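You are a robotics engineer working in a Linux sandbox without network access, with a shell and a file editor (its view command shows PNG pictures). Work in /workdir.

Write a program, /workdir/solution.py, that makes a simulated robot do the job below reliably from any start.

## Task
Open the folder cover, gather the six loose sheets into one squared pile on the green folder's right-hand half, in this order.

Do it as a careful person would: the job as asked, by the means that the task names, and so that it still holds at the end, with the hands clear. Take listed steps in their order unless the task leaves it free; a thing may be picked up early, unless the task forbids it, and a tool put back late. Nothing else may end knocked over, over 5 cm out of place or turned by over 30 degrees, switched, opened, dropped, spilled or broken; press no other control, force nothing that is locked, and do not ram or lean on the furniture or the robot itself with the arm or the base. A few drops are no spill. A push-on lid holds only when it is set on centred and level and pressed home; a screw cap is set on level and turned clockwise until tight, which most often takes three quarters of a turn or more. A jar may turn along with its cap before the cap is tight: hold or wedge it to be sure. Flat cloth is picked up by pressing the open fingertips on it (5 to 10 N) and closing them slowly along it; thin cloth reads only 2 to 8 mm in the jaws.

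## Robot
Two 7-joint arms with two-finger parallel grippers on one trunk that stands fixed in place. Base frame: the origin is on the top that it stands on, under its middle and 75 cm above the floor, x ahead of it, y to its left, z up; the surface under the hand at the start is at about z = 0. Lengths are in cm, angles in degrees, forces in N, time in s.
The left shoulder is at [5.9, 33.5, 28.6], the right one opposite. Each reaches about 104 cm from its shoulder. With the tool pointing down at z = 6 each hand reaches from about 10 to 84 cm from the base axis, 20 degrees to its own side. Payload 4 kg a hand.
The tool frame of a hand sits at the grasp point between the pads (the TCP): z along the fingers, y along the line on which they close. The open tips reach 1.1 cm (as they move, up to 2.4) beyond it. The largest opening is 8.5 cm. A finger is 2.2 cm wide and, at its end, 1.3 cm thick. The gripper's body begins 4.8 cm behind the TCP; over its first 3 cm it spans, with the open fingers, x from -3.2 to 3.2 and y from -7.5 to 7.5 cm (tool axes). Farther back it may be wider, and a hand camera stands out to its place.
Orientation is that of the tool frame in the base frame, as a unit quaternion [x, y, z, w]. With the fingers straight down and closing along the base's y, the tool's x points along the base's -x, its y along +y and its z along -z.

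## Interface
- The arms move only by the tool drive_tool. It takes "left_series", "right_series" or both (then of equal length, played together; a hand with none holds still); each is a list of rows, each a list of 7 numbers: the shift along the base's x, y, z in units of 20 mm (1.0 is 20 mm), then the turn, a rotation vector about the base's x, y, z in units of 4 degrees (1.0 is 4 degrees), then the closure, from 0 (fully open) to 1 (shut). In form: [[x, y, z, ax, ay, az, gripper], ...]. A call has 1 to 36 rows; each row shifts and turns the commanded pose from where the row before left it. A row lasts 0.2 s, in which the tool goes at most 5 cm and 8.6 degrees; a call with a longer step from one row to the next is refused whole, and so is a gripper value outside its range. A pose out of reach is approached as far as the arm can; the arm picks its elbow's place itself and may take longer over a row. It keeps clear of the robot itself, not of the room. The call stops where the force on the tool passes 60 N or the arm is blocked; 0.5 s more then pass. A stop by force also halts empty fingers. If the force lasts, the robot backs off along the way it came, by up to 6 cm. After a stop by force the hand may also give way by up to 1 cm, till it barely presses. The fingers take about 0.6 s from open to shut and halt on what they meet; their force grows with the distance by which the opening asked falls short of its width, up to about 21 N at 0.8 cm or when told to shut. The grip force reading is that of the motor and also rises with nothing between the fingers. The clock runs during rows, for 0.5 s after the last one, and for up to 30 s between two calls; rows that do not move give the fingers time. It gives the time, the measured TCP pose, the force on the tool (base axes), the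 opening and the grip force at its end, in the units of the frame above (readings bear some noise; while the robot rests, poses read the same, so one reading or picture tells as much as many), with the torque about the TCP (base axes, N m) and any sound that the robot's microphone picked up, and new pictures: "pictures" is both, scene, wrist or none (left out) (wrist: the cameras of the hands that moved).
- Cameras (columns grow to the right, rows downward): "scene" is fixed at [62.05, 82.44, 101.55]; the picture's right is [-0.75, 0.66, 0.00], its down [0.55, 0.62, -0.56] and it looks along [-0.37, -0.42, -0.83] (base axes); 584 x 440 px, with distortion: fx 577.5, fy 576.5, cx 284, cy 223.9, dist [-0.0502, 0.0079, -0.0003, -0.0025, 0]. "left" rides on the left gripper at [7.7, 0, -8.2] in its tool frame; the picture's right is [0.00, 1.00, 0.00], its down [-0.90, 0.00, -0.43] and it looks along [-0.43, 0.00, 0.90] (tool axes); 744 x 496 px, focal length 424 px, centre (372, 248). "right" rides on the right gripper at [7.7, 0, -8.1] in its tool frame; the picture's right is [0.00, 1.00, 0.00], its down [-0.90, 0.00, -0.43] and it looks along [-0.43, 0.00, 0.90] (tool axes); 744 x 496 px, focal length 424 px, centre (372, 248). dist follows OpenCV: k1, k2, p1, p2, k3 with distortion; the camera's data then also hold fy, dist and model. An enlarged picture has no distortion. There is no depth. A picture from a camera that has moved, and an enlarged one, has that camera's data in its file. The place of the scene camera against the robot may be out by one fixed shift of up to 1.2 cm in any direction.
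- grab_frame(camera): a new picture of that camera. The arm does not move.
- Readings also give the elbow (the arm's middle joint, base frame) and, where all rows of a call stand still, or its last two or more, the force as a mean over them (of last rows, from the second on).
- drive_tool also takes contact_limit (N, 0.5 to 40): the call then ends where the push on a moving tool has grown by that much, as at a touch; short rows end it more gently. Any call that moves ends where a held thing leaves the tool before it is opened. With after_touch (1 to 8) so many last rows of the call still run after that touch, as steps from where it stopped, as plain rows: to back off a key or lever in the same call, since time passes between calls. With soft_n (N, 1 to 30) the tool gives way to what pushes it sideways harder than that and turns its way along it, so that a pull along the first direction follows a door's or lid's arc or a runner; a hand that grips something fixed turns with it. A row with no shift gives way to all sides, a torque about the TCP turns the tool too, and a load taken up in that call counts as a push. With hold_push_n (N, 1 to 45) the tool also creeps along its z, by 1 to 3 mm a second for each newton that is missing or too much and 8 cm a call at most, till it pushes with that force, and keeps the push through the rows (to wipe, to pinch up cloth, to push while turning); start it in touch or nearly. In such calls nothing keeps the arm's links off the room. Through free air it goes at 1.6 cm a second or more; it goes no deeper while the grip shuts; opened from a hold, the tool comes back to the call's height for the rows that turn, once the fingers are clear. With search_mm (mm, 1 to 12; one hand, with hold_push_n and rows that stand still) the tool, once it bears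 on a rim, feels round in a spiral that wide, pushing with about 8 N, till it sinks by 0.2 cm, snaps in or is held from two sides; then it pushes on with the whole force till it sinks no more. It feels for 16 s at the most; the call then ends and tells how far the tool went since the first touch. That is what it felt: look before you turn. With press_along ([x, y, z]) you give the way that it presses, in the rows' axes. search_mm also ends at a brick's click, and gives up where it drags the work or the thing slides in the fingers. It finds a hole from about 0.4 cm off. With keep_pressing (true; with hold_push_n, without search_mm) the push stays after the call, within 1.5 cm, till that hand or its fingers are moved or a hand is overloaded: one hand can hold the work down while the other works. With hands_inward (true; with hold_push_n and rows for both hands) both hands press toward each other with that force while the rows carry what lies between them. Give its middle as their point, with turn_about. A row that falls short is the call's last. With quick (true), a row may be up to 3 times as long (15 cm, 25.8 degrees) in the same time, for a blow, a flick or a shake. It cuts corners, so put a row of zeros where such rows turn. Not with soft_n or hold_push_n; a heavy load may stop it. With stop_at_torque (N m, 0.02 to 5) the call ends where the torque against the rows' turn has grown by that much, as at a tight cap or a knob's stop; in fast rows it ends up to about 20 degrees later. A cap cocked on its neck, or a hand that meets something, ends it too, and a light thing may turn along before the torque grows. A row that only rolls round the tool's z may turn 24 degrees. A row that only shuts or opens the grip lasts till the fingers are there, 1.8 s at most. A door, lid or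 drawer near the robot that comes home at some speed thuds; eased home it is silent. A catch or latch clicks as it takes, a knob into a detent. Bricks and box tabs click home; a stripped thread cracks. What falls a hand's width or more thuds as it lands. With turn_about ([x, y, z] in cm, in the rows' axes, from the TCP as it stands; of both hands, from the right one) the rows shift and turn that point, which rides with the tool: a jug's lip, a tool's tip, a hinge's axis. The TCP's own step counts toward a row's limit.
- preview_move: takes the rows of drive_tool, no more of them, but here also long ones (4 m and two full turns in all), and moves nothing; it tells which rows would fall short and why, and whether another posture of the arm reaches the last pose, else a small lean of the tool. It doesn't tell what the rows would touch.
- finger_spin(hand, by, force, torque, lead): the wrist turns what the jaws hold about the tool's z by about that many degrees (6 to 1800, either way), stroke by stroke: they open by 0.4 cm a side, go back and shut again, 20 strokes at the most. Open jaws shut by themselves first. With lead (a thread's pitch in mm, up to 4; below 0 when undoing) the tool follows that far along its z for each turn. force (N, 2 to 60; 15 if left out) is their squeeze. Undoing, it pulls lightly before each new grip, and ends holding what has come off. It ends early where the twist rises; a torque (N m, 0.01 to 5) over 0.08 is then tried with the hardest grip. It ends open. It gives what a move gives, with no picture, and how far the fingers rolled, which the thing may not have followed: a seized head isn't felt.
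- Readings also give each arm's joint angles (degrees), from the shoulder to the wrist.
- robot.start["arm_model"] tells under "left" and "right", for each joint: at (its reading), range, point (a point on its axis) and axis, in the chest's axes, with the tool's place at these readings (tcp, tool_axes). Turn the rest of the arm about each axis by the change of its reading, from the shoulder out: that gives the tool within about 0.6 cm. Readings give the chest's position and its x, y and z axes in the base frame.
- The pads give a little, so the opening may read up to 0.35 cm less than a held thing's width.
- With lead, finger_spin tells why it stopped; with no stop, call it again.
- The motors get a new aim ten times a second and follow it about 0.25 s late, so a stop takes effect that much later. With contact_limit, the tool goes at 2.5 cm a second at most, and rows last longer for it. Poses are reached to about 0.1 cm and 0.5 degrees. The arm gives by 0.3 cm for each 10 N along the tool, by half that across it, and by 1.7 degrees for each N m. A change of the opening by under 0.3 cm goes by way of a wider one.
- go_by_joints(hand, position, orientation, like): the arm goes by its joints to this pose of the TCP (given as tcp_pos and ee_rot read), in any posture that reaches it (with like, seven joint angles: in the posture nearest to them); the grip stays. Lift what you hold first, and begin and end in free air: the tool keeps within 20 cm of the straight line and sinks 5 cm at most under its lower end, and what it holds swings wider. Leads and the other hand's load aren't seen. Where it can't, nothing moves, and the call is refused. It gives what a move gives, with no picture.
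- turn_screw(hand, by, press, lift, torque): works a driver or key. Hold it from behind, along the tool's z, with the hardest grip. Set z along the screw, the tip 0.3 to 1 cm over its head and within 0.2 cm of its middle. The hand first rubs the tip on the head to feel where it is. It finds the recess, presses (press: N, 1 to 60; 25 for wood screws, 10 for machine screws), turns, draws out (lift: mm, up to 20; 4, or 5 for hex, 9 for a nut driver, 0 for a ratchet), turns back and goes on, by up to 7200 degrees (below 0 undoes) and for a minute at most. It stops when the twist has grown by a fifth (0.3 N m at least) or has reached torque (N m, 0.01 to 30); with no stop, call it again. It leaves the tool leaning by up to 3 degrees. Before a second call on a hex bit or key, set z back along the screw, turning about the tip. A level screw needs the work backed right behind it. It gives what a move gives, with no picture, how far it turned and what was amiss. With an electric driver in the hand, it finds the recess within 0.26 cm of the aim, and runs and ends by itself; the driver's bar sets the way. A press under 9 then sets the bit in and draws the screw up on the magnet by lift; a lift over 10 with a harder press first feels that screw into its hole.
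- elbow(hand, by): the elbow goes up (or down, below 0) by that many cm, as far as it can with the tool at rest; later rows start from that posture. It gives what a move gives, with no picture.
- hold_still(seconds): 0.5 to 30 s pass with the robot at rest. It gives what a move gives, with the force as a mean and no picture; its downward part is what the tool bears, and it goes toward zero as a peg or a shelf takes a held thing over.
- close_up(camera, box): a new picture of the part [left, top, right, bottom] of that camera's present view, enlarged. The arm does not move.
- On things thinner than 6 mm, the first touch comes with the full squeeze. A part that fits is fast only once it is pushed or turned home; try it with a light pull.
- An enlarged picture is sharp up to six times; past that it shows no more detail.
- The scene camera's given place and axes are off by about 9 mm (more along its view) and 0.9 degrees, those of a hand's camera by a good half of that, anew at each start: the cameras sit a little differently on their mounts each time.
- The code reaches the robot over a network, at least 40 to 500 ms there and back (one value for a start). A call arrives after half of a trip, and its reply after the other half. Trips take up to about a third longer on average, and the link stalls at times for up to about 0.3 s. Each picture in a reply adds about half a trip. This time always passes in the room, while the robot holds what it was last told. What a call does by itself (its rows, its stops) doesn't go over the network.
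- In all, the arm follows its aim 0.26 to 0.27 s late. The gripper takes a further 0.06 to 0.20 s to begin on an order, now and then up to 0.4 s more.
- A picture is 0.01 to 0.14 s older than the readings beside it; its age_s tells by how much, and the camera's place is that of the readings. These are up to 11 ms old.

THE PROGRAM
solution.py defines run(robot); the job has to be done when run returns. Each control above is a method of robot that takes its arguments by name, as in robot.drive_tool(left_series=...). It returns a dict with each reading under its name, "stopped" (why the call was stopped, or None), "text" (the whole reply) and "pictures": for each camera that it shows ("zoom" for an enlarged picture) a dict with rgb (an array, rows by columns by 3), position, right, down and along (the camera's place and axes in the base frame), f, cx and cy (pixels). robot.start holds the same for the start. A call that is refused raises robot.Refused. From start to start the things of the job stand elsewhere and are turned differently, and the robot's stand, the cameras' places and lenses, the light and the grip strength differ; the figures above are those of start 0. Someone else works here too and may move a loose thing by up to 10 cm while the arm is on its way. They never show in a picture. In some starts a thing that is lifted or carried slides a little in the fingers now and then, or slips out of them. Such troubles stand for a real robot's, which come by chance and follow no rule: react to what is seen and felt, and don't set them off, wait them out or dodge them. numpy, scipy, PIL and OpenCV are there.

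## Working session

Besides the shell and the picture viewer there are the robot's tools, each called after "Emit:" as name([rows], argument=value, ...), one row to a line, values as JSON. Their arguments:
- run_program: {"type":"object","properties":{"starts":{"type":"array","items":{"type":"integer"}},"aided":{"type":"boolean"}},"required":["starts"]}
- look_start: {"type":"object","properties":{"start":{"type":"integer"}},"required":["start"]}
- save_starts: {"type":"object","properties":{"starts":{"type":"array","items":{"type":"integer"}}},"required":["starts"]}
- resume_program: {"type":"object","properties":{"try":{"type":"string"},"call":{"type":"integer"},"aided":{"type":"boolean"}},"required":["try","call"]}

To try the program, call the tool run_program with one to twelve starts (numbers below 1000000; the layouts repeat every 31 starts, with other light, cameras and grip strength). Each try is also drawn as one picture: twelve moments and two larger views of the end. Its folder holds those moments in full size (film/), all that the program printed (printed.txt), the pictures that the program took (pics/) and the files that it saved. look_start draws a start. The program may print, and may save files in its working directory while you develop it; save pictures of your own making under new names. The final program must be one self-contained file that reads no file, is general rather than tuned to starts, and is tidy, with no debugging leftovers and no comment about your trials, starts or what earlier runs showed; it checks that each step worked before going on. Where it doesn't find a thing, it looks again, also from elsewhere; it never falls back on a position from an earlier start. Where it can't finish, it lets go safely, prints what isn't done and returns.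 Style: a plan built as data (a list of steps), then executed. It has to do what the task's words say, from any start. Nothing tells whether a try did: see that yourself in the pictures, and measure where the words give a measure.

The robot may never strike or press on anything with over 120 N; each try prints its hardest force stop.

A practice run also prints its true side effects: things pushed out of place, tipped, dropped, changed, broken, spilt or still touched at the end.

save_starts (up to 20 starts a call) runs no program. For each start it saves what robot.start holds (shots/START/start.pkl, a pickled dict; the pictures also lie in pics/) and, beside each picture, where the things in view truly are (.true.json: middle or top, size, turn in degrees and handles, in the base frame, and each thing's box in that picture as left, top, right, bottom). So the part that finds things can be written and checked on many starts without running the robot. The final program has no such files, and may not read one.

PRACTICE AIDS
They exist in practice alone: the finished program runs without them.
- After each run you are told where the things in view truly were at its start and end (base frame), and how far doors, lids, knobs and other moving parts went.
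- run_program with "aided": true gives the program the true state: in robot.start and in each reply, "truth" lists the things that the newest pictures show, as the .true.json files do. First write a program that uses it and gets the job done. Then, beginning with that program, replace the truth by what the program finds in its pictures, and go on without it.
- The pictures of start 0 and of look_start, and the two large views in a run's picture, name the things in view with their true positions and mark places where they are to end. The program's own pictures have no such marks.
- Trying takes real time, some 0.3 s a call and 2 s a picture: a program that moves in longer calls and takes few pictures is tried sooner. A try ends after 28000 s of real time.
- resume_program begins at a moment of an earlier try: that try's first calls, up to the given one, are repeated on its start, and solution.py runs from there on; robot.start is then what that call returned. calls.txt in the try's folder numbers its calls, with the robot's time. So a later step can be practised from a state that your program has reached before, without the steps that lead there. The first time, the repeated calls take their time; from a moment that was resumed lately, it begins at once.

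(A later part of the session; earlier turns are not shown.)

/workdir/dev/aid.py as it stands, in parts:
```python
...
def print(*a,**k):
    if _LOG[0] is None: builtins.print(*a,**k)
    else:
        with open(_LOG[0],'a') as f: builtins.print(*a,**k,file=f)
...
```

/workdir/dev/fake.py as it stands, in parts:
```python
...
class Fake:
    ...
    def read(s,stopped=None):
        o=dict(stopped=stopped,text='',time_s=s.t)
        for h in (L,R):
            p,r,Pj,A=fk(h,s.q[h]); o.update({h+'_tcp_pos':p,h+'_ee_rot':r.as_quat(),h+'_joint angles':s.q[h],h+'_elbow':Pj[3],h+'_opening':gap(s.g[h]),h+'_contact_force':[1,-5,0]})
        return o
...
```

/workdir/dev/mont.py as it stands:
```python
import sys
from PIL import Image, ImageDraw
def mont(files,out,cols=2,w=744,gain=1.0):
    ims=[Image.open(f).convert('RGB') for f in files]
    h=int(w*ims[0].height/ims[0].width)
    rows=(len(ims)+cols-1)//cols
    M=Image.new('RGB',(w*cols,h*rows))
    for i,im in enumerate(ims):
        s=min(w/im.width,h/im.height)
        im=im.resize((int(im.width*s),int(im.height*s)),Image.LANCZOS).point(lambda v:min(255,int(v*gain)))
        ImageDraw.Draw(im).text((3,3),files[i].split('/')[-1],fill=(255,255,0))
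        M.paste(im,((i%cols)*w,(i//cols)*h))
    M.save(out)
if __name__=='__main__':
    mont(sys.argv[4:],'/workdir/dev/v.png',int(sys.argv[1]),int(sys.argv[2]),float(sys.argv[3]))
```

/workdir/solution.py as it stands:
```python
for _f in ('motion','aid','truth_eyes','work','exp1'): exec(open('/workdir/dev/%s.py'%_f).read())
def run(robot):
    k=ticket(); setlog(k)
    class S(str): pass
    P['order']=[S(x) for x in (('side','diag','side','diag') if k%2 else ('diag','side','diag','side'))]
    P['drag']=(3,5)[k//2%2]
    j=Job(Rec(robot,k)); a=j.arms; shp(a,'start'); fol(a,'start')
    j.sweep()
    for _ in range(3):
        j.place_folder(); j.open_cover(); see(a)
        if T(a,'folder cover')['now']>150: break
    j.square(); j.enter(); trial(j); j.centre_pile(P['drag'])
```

```bash
cd /workdir && for r in 009_start0 010_start0 011_start0 012_start0; do echo "#### $r"; cat runs/$r/solution.py | cut -c1-170 | grep -v "^exec" | head -32; done
```

```text
#### 009_start0
def geom(b,robot):
    h='left'; park(b)
    b.go(h,p=[40,55,30],yaw=-90); b.go(h,p=[47,58,15],yaw=-180)
    for t in (0,5,10,20,30,45,60,70):
        b.path(h,[toe([48,60,3],-180,t,0)]); b.touch(h,b.c[h][2]-3.5,lim=1.5,n=10); b.path(h,[dict(n=3)])
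        P=b.pos(h)+b.rot(h).apply([0,b.last['left_opening']/2,1.05]); print('tilt',t,'toe z %.2f'%P[2],b.force(h),b.last['left_opening'],b.last['left_elbow'])
        b.go(h,d=[0,0,2])
    b.go(h,z=20,roll=0); b.go(h,p=[40,30,20],yaw=-90,g=0)
    b.go('right',p=[32,8,24],yaw=-270); b.go('right',p=[40,20,20],lean=-40); p=b.pic('right')
    zoom_at(robot,'right',p,[44.5,30,20],4)
def cover(b,robot):
    h='left'; n=U(154); E=np.array([11.7,65.8])
    b.path(h,[toe([*(E+n*1.0),10],154,12,0)]); b.path(h,[toe([*(E+n*1.0),1],154,12,0)]); b.touch(h,b.c[h][2]-1.5,lim=1.5); b.show(h,'touch')
    b.go(h,d=[0,0,0.03]); 
    P=b.pos(h)+b.rot(h).apply([0,8.53/2,1.05]); print(P)
    b.path(h,[dict(d=[*(-n*0.8),0],n=4),dict(d=[*(-n*1.5),1.0],n=8)]); b.show(h); b.pic(h); folder(b.truth)
    P=b.pos(h)+b.rot(h).apply([0,8.53/2,1.05]); print(P)
    for k in range(1,5):
        b.path(h,[toe(P+[*(-n*(0.4*k)),1.0*k],154,12+k*5,0,n=3)]); b.show(h); b.pic(h); folder(b.truth)
def movefolder(b,robot):
    h='left'
    b.go(h,p=[22.3,60.6,8],yaw=-60); b.go(h,z=2.2); b.touch(h,0.5)
    b.path(h,[dict(n=1),dict(d=[6,6,0],yaw=-110,n=14)],hold_push_n=5); b.show(h); b.go(h,z=20); b.pic(h); folder(b.truth)
def sweep(b,robot):
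    h='left'; park(b)
    b.go(h,p=[35,20,30],yaw=-180); b.go(h,p=[45,-9,15],yaw=-277)
    drag(b,h,[46,-10.5],-277,[0,5]); b.pic('scene'); sheets(b.truth)
    fence(b,h,[44,-13],-90,14,yawflip=True); b.pic('scene'); sheets(b.truth)
    fence(b,h,[44,45],90,20); b.pic('scene'); sheets(b.truth)
    for it in range(2):
        C=allcorners(b.truth); x=C[:,:,0].mean()
        fence(b,h,[x,C[:,:,1].min()-1.5],-90,C[:,:,1].mean(1).max()-10.5-C[:,:,1].min()+0.5,yawflip=True); b.pic('scene'); sheets(b.truth)
#### 010_start0
def cover(b,robot,trials):
    h='left'; park(b)
    for (tilt,dz,slope,along) in trials:
        b.pic('scene'); p,a,n,now=cover_of(b.truth); E=p+n*24.25+a*along; na=ang(n)
        b.path(h,[toe([*(E+n*1.0),6],na,tilt,0)]); b.path(h,[toe([*(E+n*1.0),1],na,tilt,0)]); b.touch(h,b.c[h][2]-1.5,lim=1.5)
        b.go(h,d=[0,0,dz]); P0=b.pos(h)+b.rot(h).apply([0,8.53/2,1.05])
        b.path(h,[dict(d=[*(-n*1.3),0],n=8),dict(d=[*(-n*slope*1.0),1.0],n=8),dict(d=[*(-n*slope*0.5),1.0],n=6)]); b.pic(h); print(tilt,dz,slope,'toe',P0.round(2),b.force
        b.go(h,d=[*(n*2),3])
def movefolder(b,robot):
    h='left'
    b.go(h,p=[22.3,60.6,8],yaw=-60); b.go(h,z=2.2); b.touch(h,0.5)
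    b.path(h,[dict(n=1),dict(d=[12,4,0],n=10),dict(n=3)],hold_push_n=5); b.show(h); b.go(h,z=10); b.pic(h); folder(b.truth)
    for k in range(3):
        p,a,n,now=cover_of(b.truth); E=p-n*2.5+a*13
        b.go(h,p=[*E,5],yaw=ang(n),g=1); b.go(h,z=3); b.touch(h,2); b.go(h,d=[0,0,0.1]); b.path(h,[dict(d=[*(n*8),0],n=8)]); b.go(h,z=10); b.pic(h); folder(b.truth)
    # height of the ear
    p,a,n,now=cover_of(b.truth)
    for off in (6,1.2):
        E=p+n*(24.2-off)-a*(15.4-off)
        b.go(h,p=[*E,5],yaw=ang(n)+45,g=1); b.go(h,z=3.8); b.touch(h,2,lim=1,n=12); b.show(h,'ear %s'%off); b.go(h,z=6)
def squeeze(b,robot):
    L,R='left','right'; sh=lambda t:(b.pic('scene'),sheets(b.truth,t))
    b.go(L,p=[35,35,30],yaw=-90)
    b.go(R,p=[42,-20,25],yaw=-90); drag(b,R,[46,-31],-97,[-1,3.5]); sh('dragged')
    both(b,[dict(p=[42,25,5],yaw=-90)],[dict(p=[43,-34.2,5],yaw=-90)])
    b.go(L,z=1.7); b.touch(L,0.5,n=3); b.go(R,z=1.7); b.touch(R,0.5,n=3)
    for dl,dr in ((-6,6),(-5,5),(-4,4),(-2.9,2.9)):
        both(b,[dict(n=1),dict(d=[0,dl,0],n=10)],[dict(n=1),dict(d=[0,dr,0],n=10)],hold_push_n=3); b.show(L); b.show(R); sh('squeezed')
    both(b,[dict(d=[0,1,0.5]),dict(z=20)],[dict(d=[0,-1,0.5]),dict(z=20)]); sh('end'); b.pic(L)
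def run(robot):
    b=Bot(robot); x=T(b.truth,'green folder')['centre'][0]
    if abs(x-32.6)<0.1: _LOG[0]='/workdir/dev/log9.txt'; open(_LOG[0],'w'); return squeeze(b,robot)
#### 011_start0
def st(b,tag):
    b.pic('scene'); print(tag,'F',b.force('left'),'p',b.pos('left')); folder(b.truth)
def backstop(b,robot):
    L,R='left','right'
    p,a,n,now=cover_of(b.truth); na=ang(n)
    b.go(L,p=[35,55,25],yaw=na-90)
    S=p-n*1.3
    b.go(R,p=[*S,20],yaw=na+180); b.go(R,z=1.8); b.touch(R,0.5,n=3); b.go(R,d=[0,0,0.15]); b.show(R)
    E=p+n*24.5
    b.path(L,[toe([*(E+n*1.0),6],na,20,0.75)]); b.path(L,[toe([*(E+n*1.0),1],na,20,0.75)]); b.touch(L,b.c[L][2]-1.5,lim=1.5); b.show(L,'touch')
    b.go(L,d=[0,0,0.03])
    b.path(L,[dict(d=[*(-n*3),0],n=30)],contact_limit=2); b.show(L,'in'); st(b,'in')
    for k in range(4):
        b.path(L,[dict(d=[*(-n*0.03),0.2],n=3)]); st(b,'up')
    b.go(R,d=[*(-n*1),5]); b.go(R,p=[30,0,35])
    for k in range(3):
        b.path(L,[dict(d=[*(-n*0.5),1],n=4)]); st(b,'up')
    b.pic(L)
    b.go(L,d=[*(n*4),0]); st(b,'away'); robot.hold_still(seconds=2); st(b,'later')
def movefolder(b,robot):
    h='left'
    b.go(h,p=[22.3,60.6,8],yaw=-60); b.go(h,z=2.2); b.touch(h,0.5)
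    b.path(h,[dict(n=1),dict(d=[15,6,0],n=10),dict(n=3)],hold_push_n=5); b.show(h); b.go(h,z=10); b.pic(h); folder(b.truth)
def single(b,robot):
    h='left'; park(b)
    for (tilt,dz,slope) in [(20,0.0,1.5),(15,0.03,3),(22,-0.02,2)]:
        b.pic('scene'); p,a,n,now=cover_of(b.truth); E=p+n*24.5; na=ang(n)
        b.path(h,[toe([*(E+n*0.7),6],na,tilt,0.75)]); b.path(h,[toe([*(E+n*0.7),1],na,tilt,0.75)]); b.touch(h,b.c[h][2]-1.5,lim=1.5); b.show(h)
        b.go(h,d=[0,0,dz]); b.path(h,[dict(d=[*(-n*1.0),0],n=5)]); st(b,'in')
        for k in range(3): b.path(h,[dict(d=[*(-n*slope*0.15),0.15],n=2)]); st(b,'up')
        b.go(h,d=[*(n*2),3])
def run(robot):
#### 012_start0
def repeat(b,robot):
    h='left'; park(b)
    p,a,n,now=cover_of(b.truth); C=p+a*15.4
    b.go(h,p=[*C,3],yaw=-90)
    out=[]
    for d in ([0,0,2],[0,0,2],[2,0,0],[2,0,0],[-2,0,0],[-2,0,0],[0,2,0],[0,2,0],[0,-2,0],[0,-2,0],[0,0,-1],[0,0,-1],[0,0,0.2],[0,0,-0.2]):
        b.path(h,[dict(d=d,n=3),dict(d=[-x for x in d],n=3),dict(n=2)]); pic=b.pic(h); out.append((d,b.pos(h),b.rot(h).as_quat(),pic,b.last['left_joint angles']))
        print(d,(b.pos(h)-b.c[h][:3]).round(2),(b.rot(h)*down(*b.c[h][3:6]).inv()).as_rotvec(degrees=True).round(2),pic['position'])
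    pickle.dump((C,out),open('/workdir/dev/rep.pkl','wb'))
def micro(b,robot):
    # right camera watches the left finger at the short edge / free edge
    L,R='left','right'
    p,a,n,now=cover_of(b.truth); na=ang(n); print(p,a,n)
    b.go(R,p=[25,-20,45])
    for sgn in (1,-1):
        C=p+n*24.5+a*15.4*sgn
        b.go(L,p=[*C,12],yaw=-180 if sgn*a[0]>0 else -180); pic=b.pic(L); zoom_at(robot,L,pic,[*C,0.2],6)
        b.go(L,p=[*(C+n*3),2],yaw=na+180); pic=b.pic(L); zoom_at(robot,L,pic,[*C,0.2],6); b.go(L,z=12)
def run(robot):
    b=Bot(robot); x=T(b.truth,'green folder')['centre'][0]
    k={31.5:0,22.3:1,31.1:2}[x]; _LOG[0]='/workdir/dev/log%d.txt'%k; open(_LOG[0],'w')
    [micro,repeat,0][k](b,robot)
```

```bash
cd /workdir && ls runs/026_start1/pics | grep zoom | grep png; ls runs/026_start10/pics | grep zoom | grep png; python dev/mont.py 3 600 1.0 $(ls runs/026_start1/pics/*zoom*.png | head -3) $(ls runs/026_start10/pics/*zoom*.png | head -3)
```

```text
183_zoom.png
227_zoom.png
257_zoom.png
299_zoom.png
196_zoom.png
242_zoom.png
276_zoom.png
```

View /workdir/dev/v.png

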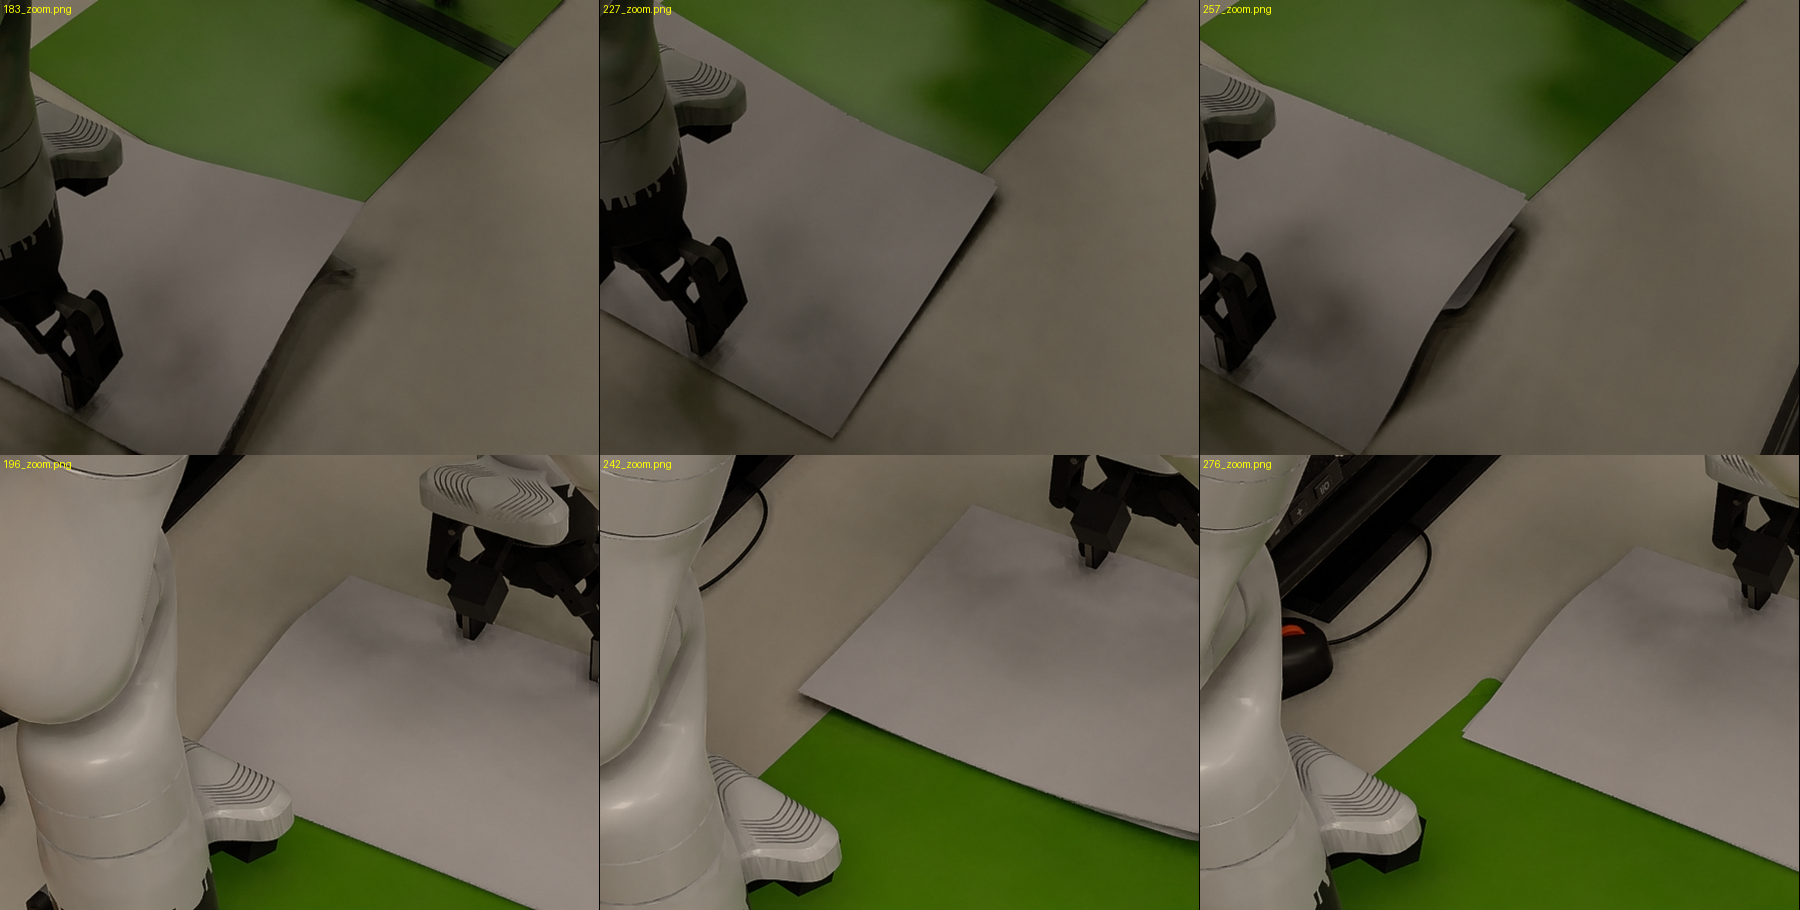

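View /workdir/runs/026_start1/film.png

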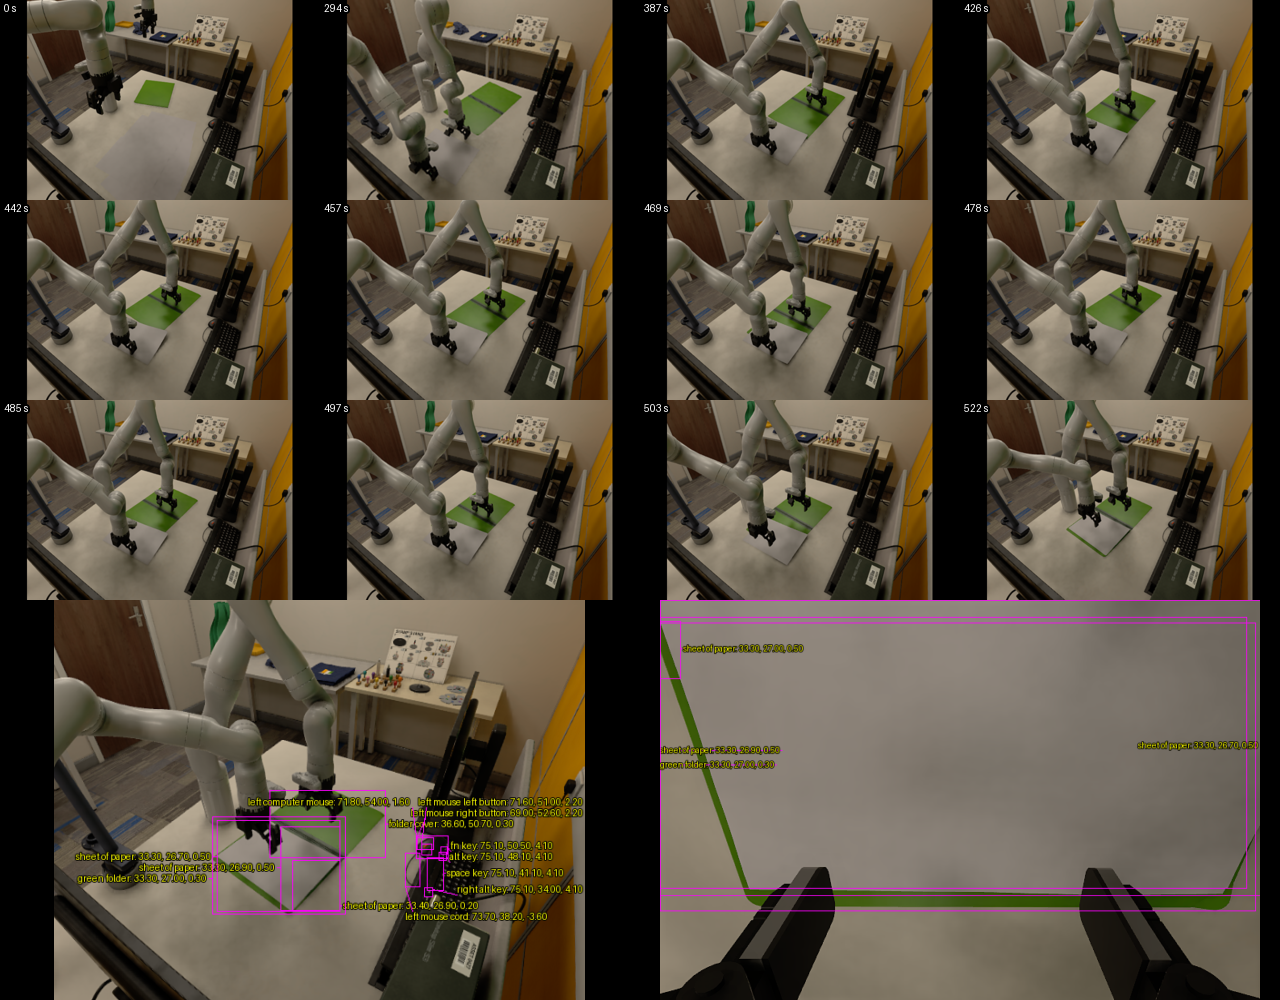

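```bash
cd /workdir && python dev/mont.py 4 480 1.3 $(ls runs/026_start2/pics/*zoom*.png | head -4) $(ls runs/026_start9/pics/*zoom*.png | head -4) $(ls runs/026_start15/pics/*zoom*.png | head -4); grep -E "entered|flat|near|arched" dev/log2.txt | cut -c1-260
```

```text
arched t307 F [33.1, 43.5] -107.0 (12.18 -31.20 a16.6 z0.0-1.9) (12.18 -31.20 a17.0 z0.0-2.0) (12.19 -31.25 a16.8 z0.1-2.0) (12.20 -31.20 a16.6 z0.1-2.1) (12.17 -31.26 a16.8 z0.2-2.1) (12.19 -31.25 a17.2 z0.2-2.1)
near t310 F [33.1, 43.5] -107.0 (9.25 -27.08 a17.0 z0.0-2.7) (9.24 -27.06 a17.3 z0.0-2.7) (9.21 -27.04 a17.2 z0.1-2.8) (9.21 -27.04 a17.2 z0.1-2.8) (9.21 -27.04 a17.2 z0.2-2.8) (9.22 -27.09 a17.4 z0.2-3.0)
entered t313 F [33.1, 45.6] -105.0 (7.43 -24.72 a15.0 z0.0-2.6) (7.43 -24.72 a15.0 z0.0-2.7) (7.43 -24.72 a15.0 z0.1-2.7) (7.41 -24.67 a14.8 z0.1-2.7) (7.43 -24.72 a15.0 z0.2-2.8) (7.44 -24.77 a14.8 z0.2-2.8)
flat t315 F [33.2, 45.6] -104.0 (6.98 -24.69 a13.8 z0.0-0.1) (6.93 -24.71 a13.8 z0.0-0.1) (6.93 -24.71 a13.8 z0.1-0.2) (6.93 -24.71 a13.8 z0.1-0.2) (6.93 -24.71 a13.8 z0.2-0.3) (6.88 -24.72 a13.8 z0.2-0.3)
```

View /workdir/dev/v.png

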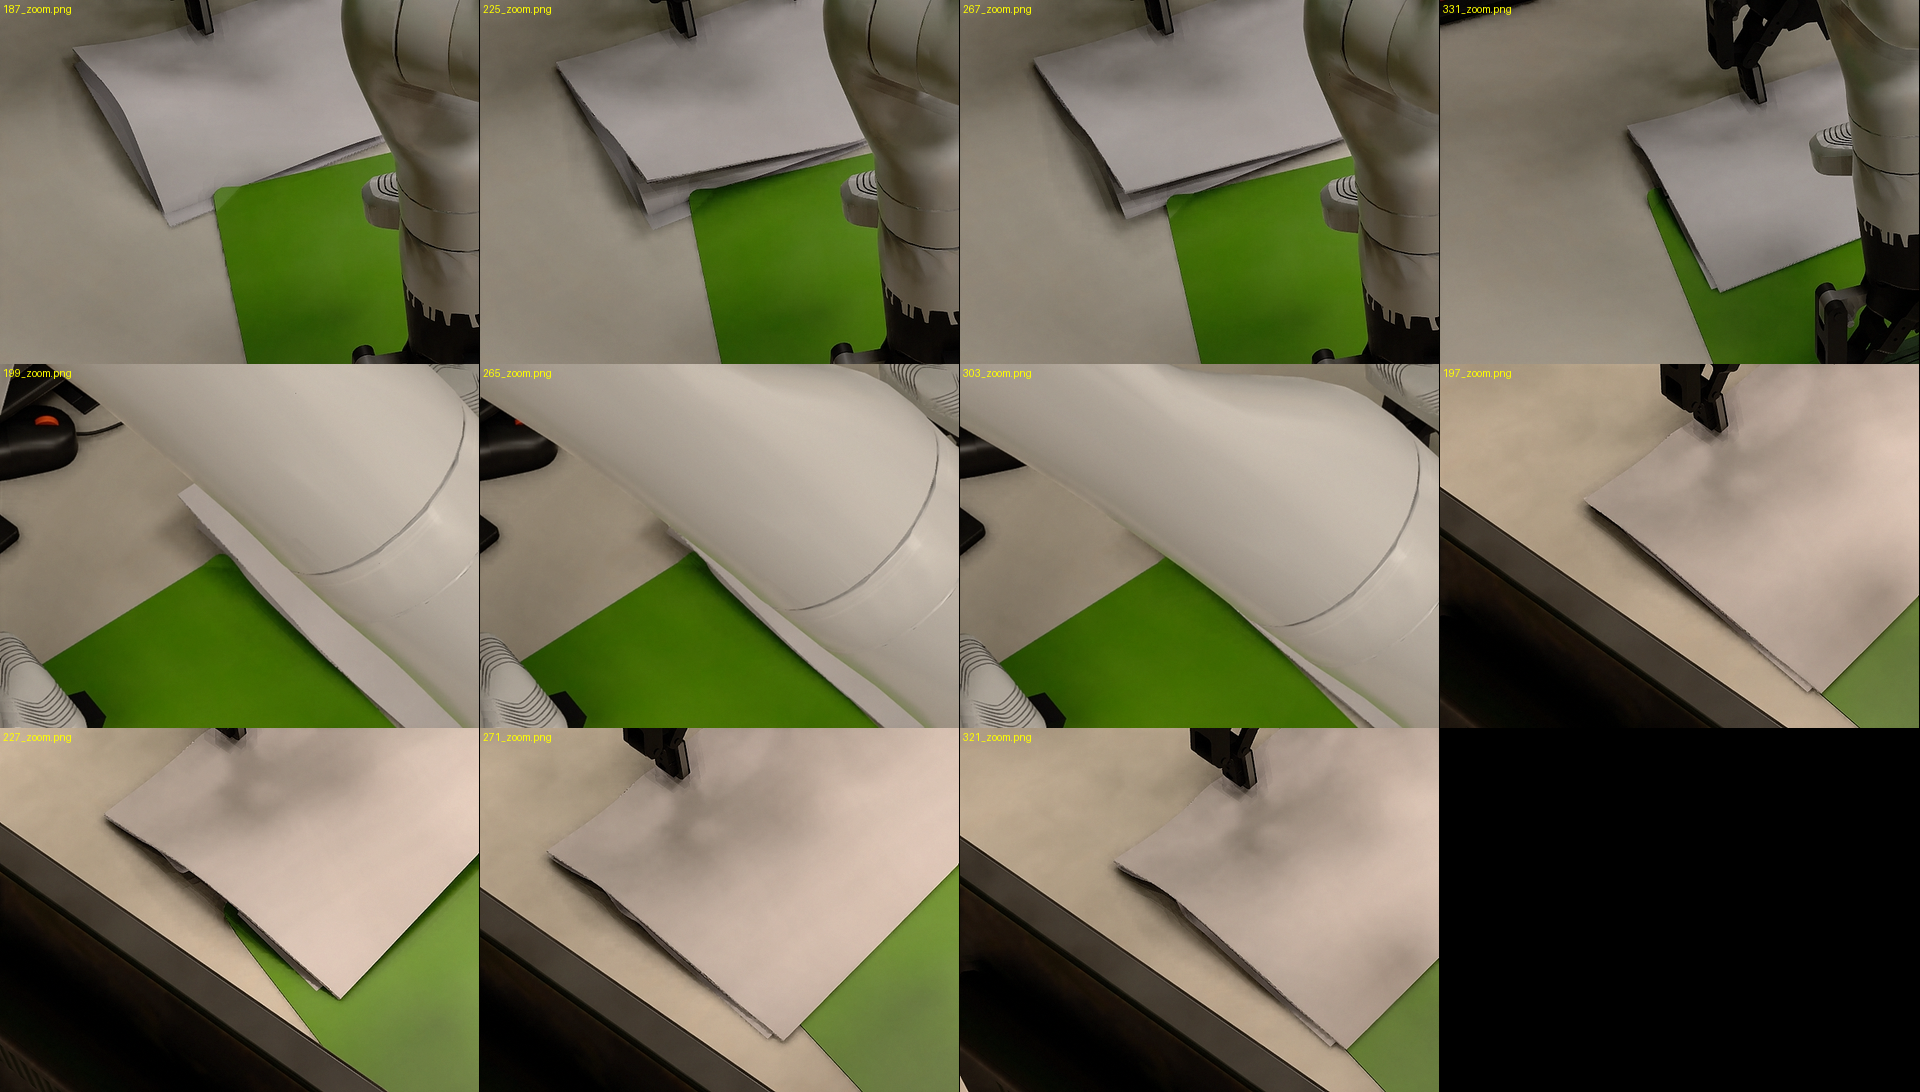

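```bash
cd /workdir && python - <<'E'
from PIL import Image
import glob
im=Image.open('runs/026_start2/pics/187_zoom.png'); print(im.size)
W,H=im.size
a=im.crop((int(W*.38),int(H*.42),int(W*.68),int(H*.72))).resize((800,600),Image.BICUBIC).point(lambda v:min(255,int(v*1.6)))
im=Image.open('runs/026_start2/pics/267_zoom.png')
b=im.crop((int(W*.38),int(H*.42),int(W*.68),int(H*.72))).resize((800,600),Image.BICUBIC).point(lambda v:min(255,int(v*1.6)))
o=Image.new('RGB',(1600,600)); o.paste(a,(0,0)); o.paste(b,(800,0)); o.save('dev/v2.png')
E
ls runs/012_start9/pics; python dev/mont.py 2 800 1.4 runs/012_start9/pics/*zoom.png
```

```text
(584, 443)
000_left.json
000_left.png
000_right.json
000_right.png
000_scene.json
000_scene.png
004_left.json
004_left.png
005_zoom.json
005_zoom.png
007_left.json
007_left.png
008_zoom.json
008_zoom.png
012_left.json
012_left.png
013_zoom.json
013_zoom.png
016_left.json
016_left.png
017_zoom.json
017_zoom.png
```

View /workdir/dev/v2.png

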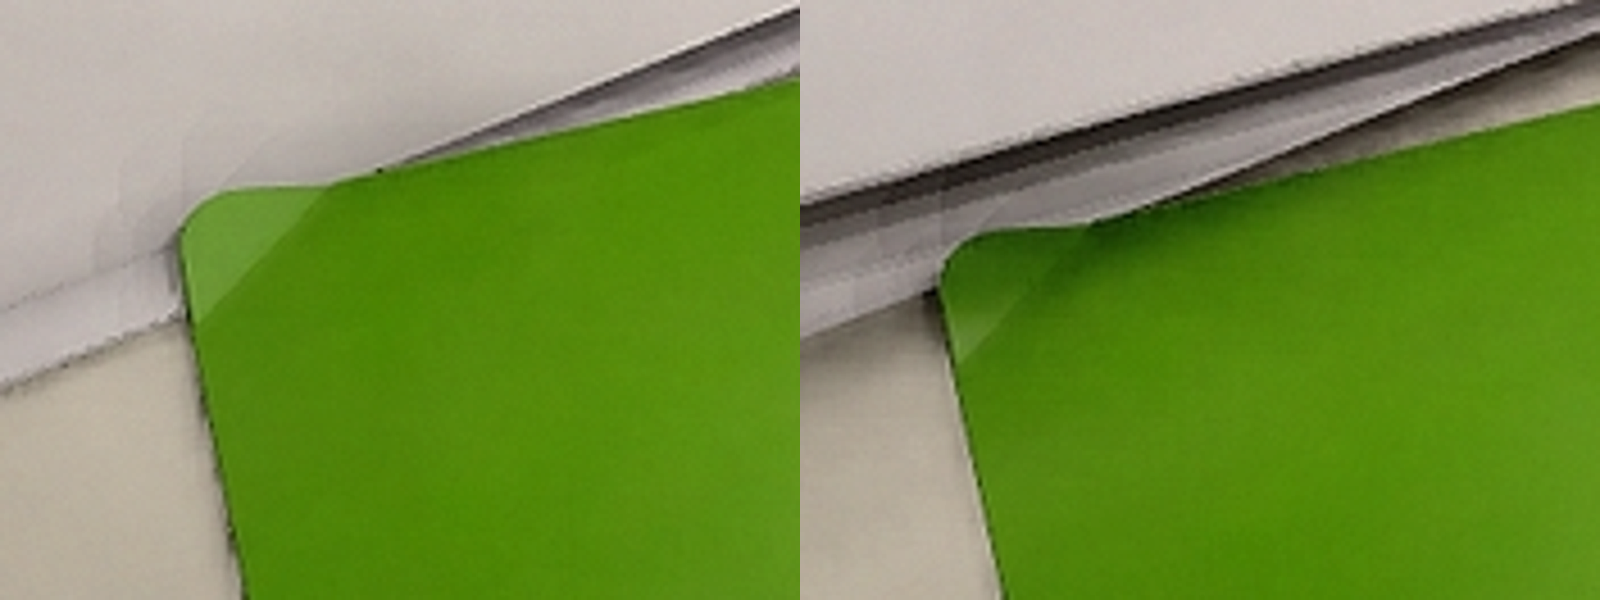

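View /workdir/dev/v.png

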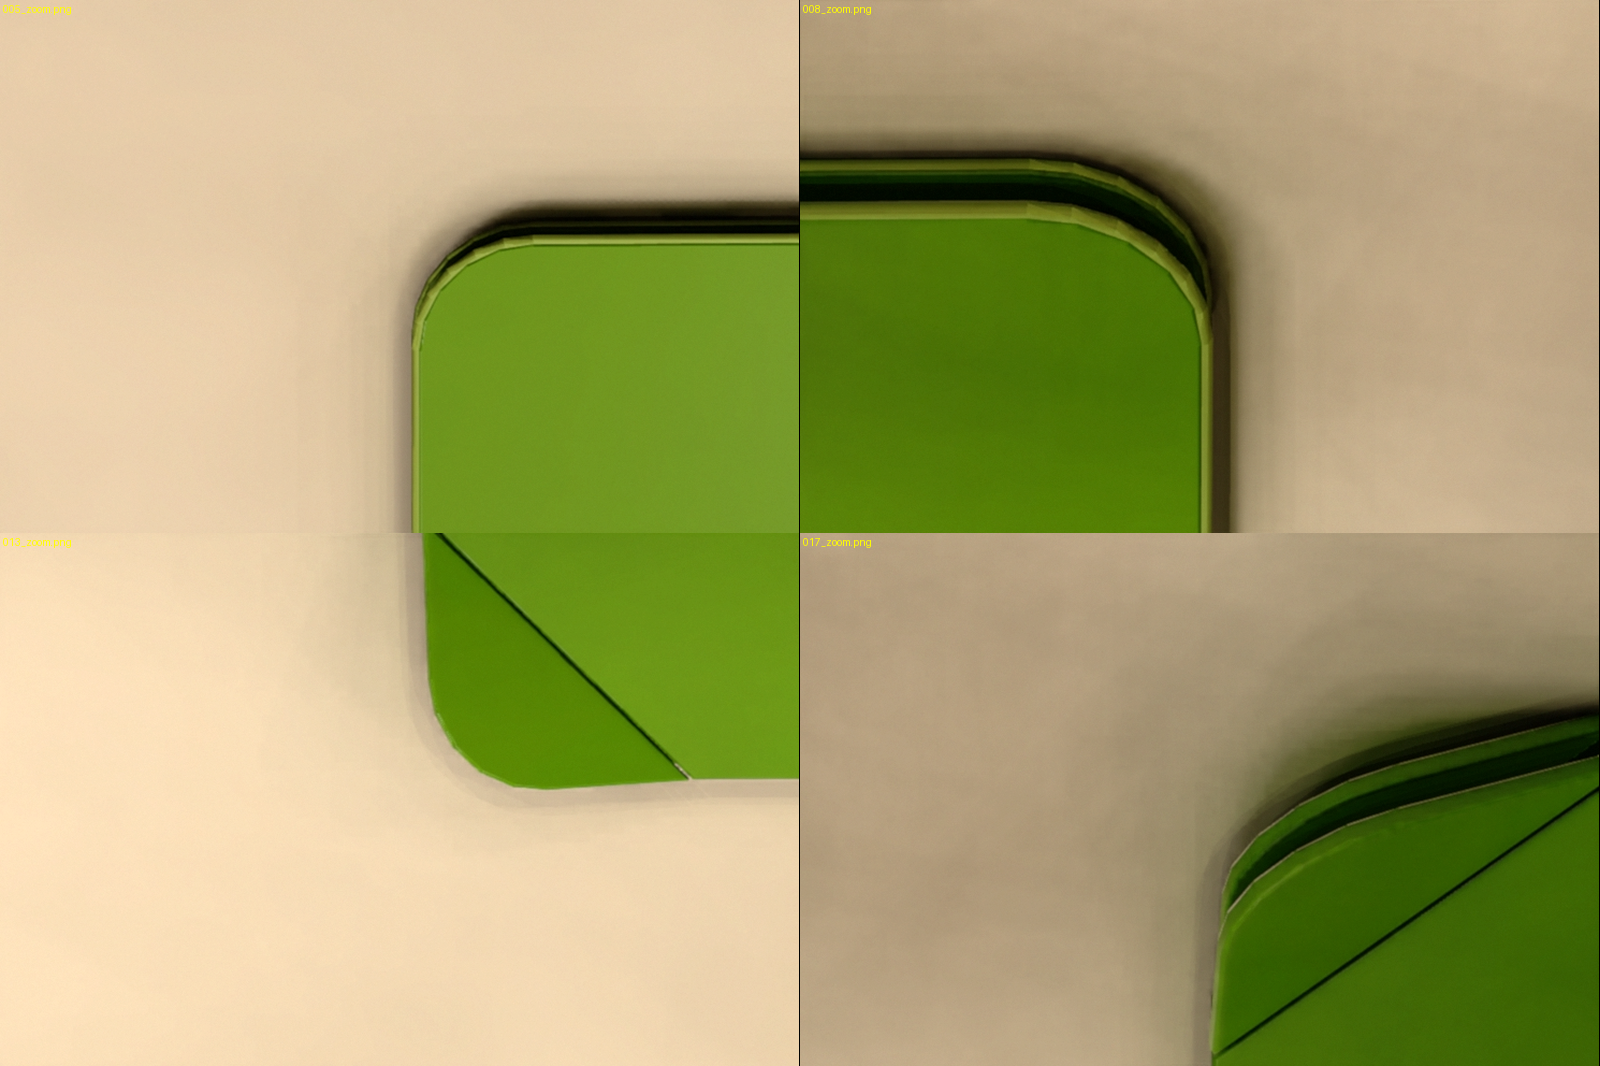

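```bash
cd /workdir && cat dev/mont.py; grep -n "grab_frame" runs/026_start2/calls.txt | sed -n 1,200p | awk -F: '{print $2}' | cut -c1-60 | sed -n 28,50p
```

```text
import sys
from PIL import Image, ImageDraw
def mont(files,out,cols=2,w=744,gain=1.0):
    ims=[Image.open(f).convert('RGB') for f in files]
    h=int(w*ims[0].height/ims[0].width)
    rows=(len(ims)+cols-1)//cols
    M=Image.new('RGB',(w*cols,h*rows))
    for i,im in enumerate(ims):
        s=min(w/im.width,h/im.height)
        im=im.resize((int(im.width*s),int(im.height*s)),Image.LANCZOS).point(lambda v:min(255,int(v*gain)))
        ImageDraw.Draw(im).text((3,3),files[i].split('/')[-1],fill=(255,255,0))
        M.paste(im,((i%cols)*w,(i//cols)*h))
    M.save(out)
if __name__=='__main__':
    mont(sys.argv[4:],'/workdir/dev/v.png',int(sys.argv[1]),int(sys.argv[2]),float(sys.argv[3]))
76 158.3 s grab_frame
83 180.8 s grab_frame
87 184.4 s grab_frame
93 203.6 s grab_frame
97 212.5 s grab_frame
101 221.5 s grab_frame
105 230.0 s grab_frame
108 232.7 s grab_frame
114 253.0 s grab_frame
118 256.8 s grab_frame
124 275.3 s grab_frame
128 283.8 s grab_frame
131 286.3 s grab_frame
132 286.4 s grab_frame
133 286.6 s grab_frame
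140 307.1 s grab_frame
142 310.0 s grab_frame
144 312.7 s grab_frame
147 315.3 s grab_frame
148 315.4 s grab_frame
149 315.5 s grab_frame
159 335.1 s grab_frame
160 335.2 s grab_frame
```

```bash
cd /workdir && f=""; for s in 2 1 3 25 10 15; do t=$(for k in 0 1 2 3 4 5 6 7 8 9; do :; done; k=$(grep -o 'log [0-9]' runs/026_start$s/printed.txt | cut -c5); grep '^near' dev/log$k.txt | grep -o 't[0-9]*' | head -1 | cut -c2-); n=$(grep grab_frame runs/026_start$s/calls.txt | awk -v t=$t '$2>t-1{print $1; exit}'); f="$f runs/026_start$s/pics/$(printf %03d $n)_scene.png"; done; echo $f; python dev/mont.py 3 620 1.4 $f
```

```text
runs/026_start2/pics/142_scene.png runs/026_start1/pics/140_scene.png runs/026_start3/pics/143_scene.png runs/026_start25/pics/142_scene.png runs/026_start10/pics/143_scene.png runs/026_start15/pics/138_scene.pngTraceback (most recent call last):
  File "/workdir/dev/mont.py", line 15, in <module>
    mont(sys.argv[4:],'/workdir/dev/v.png',int(sys.argv[1]),int(sys.argv[2]),float(sys.argv[3]))
    ~~~~^^^^^^^^^^^^^^^^^^^^^^^^^^^^^^^^^^^^^^^^^^^^^^^^^^^^^^^^^^^^^^^^^^^^^^^^^^^^^^^^^^^^^^^^
  File "/workdir/dev/mont.py", line 4, in mont
    ims=[Image.open(f).convert('RGB') for f in files]
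         ~~~~~~~~~~^^^
    fp = builtins.open(filename, "rb")
FileNotFoundError: [Errno 2] No such file or directory: 'runs/026_start2/pics/142_scene.png'
```

View /workdir/dev/v.png

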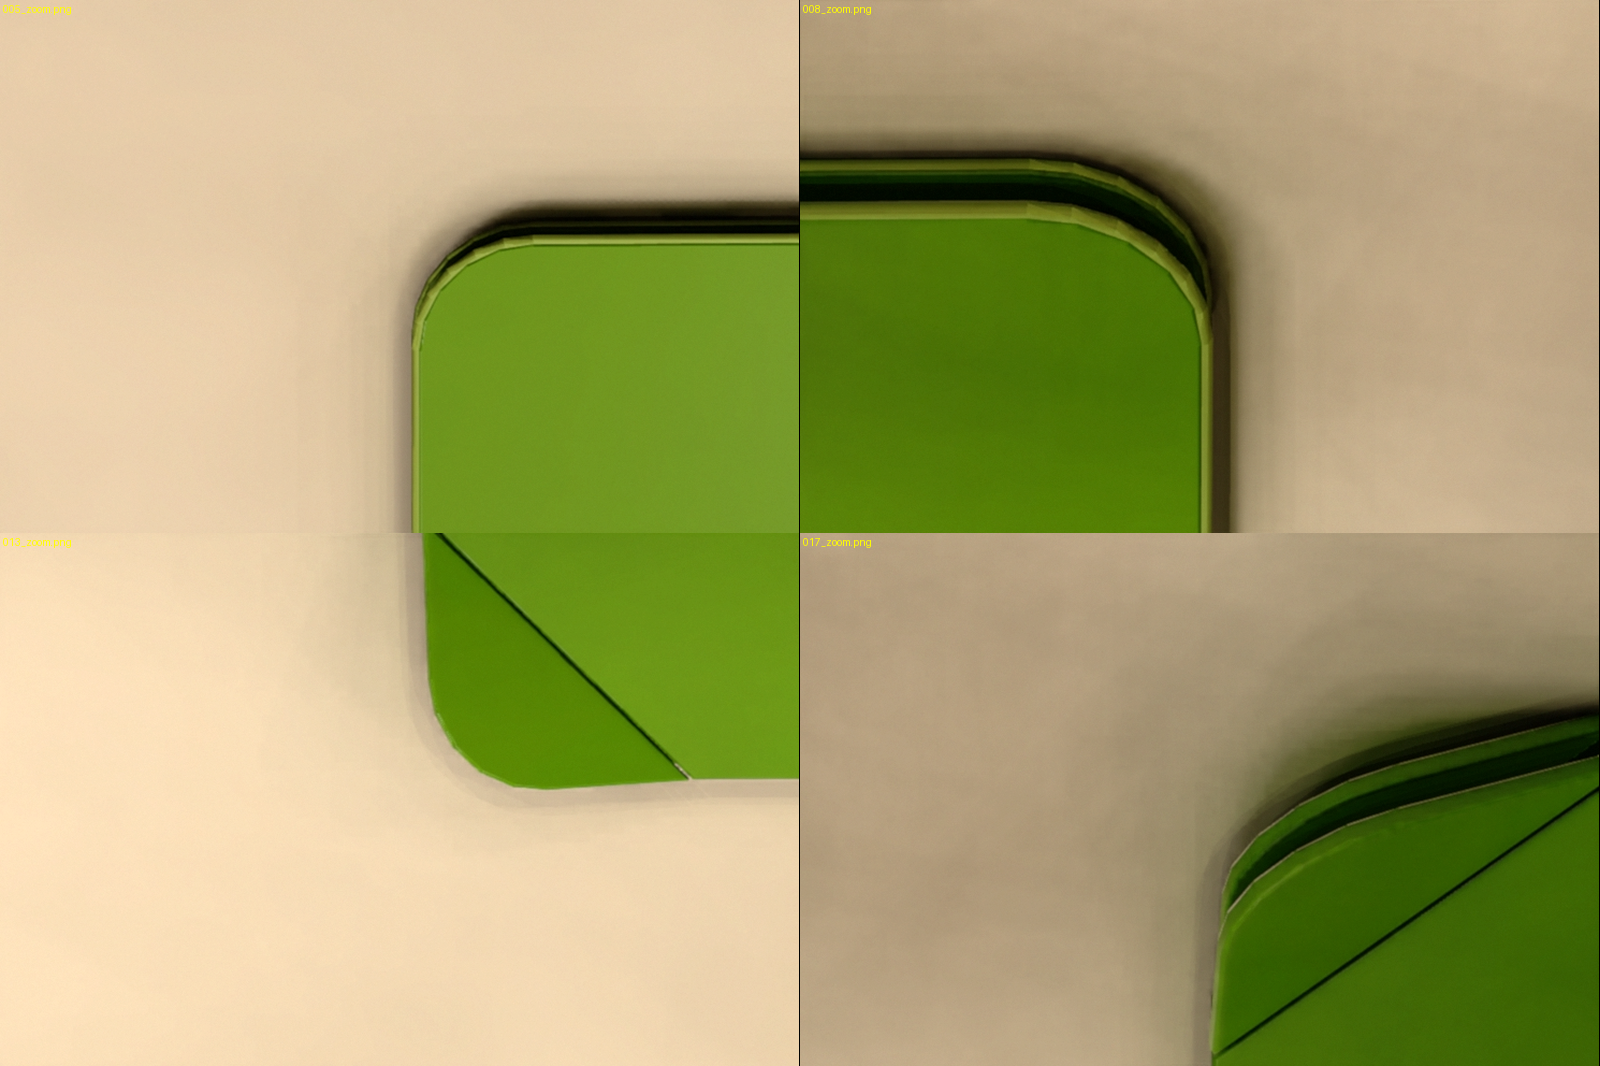

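```bash
cd /workdir && cat > dev/at.py <<'E'
# usage: at.py RUN TAG START... -> scene picture files at log tag
import sys,re,glob
run,tag=sys.argv[1:3]
for s in sys.argv[3:]:
    d='runs/%s_start%s'%(run,s); k=re.search(r'log (\d+)',open(d+'/printed.txt').read())[1]
    t=[float(re.search(r' t(\d+)',l)[1]) for l in open('dev/log%s.txt'%k) if l.startswith(tag)][0]
    g=[float(l.split()[1]) for l in open(d+'/calls.txt') if 'grab_frame' in l or 'close_up' in l]
    fs=sorted(f for f in glob.glob(d+'/pics/*.png') if '/000_' not in f)
    print(fs[[i for i,x in enumerate(g) if x>t-0.6][0]],end=' ')
E
python dev/at.py 026 near 2 1 3 25 10 15; python dev/mont.py 3 620 1.4 $(python dev/at.py 026 near 2 1 3 25 10 15)
```

```text
runs/026_start2/pics/164_scene.png runs/026_start1/pics/160_scene.png runs/026_start3/pics/163_scene.png runs/026_start25/pics/162_scene.png runs/026_start10/pics/165_scene.png runs/026_start15/pics/159_scene.png 
```

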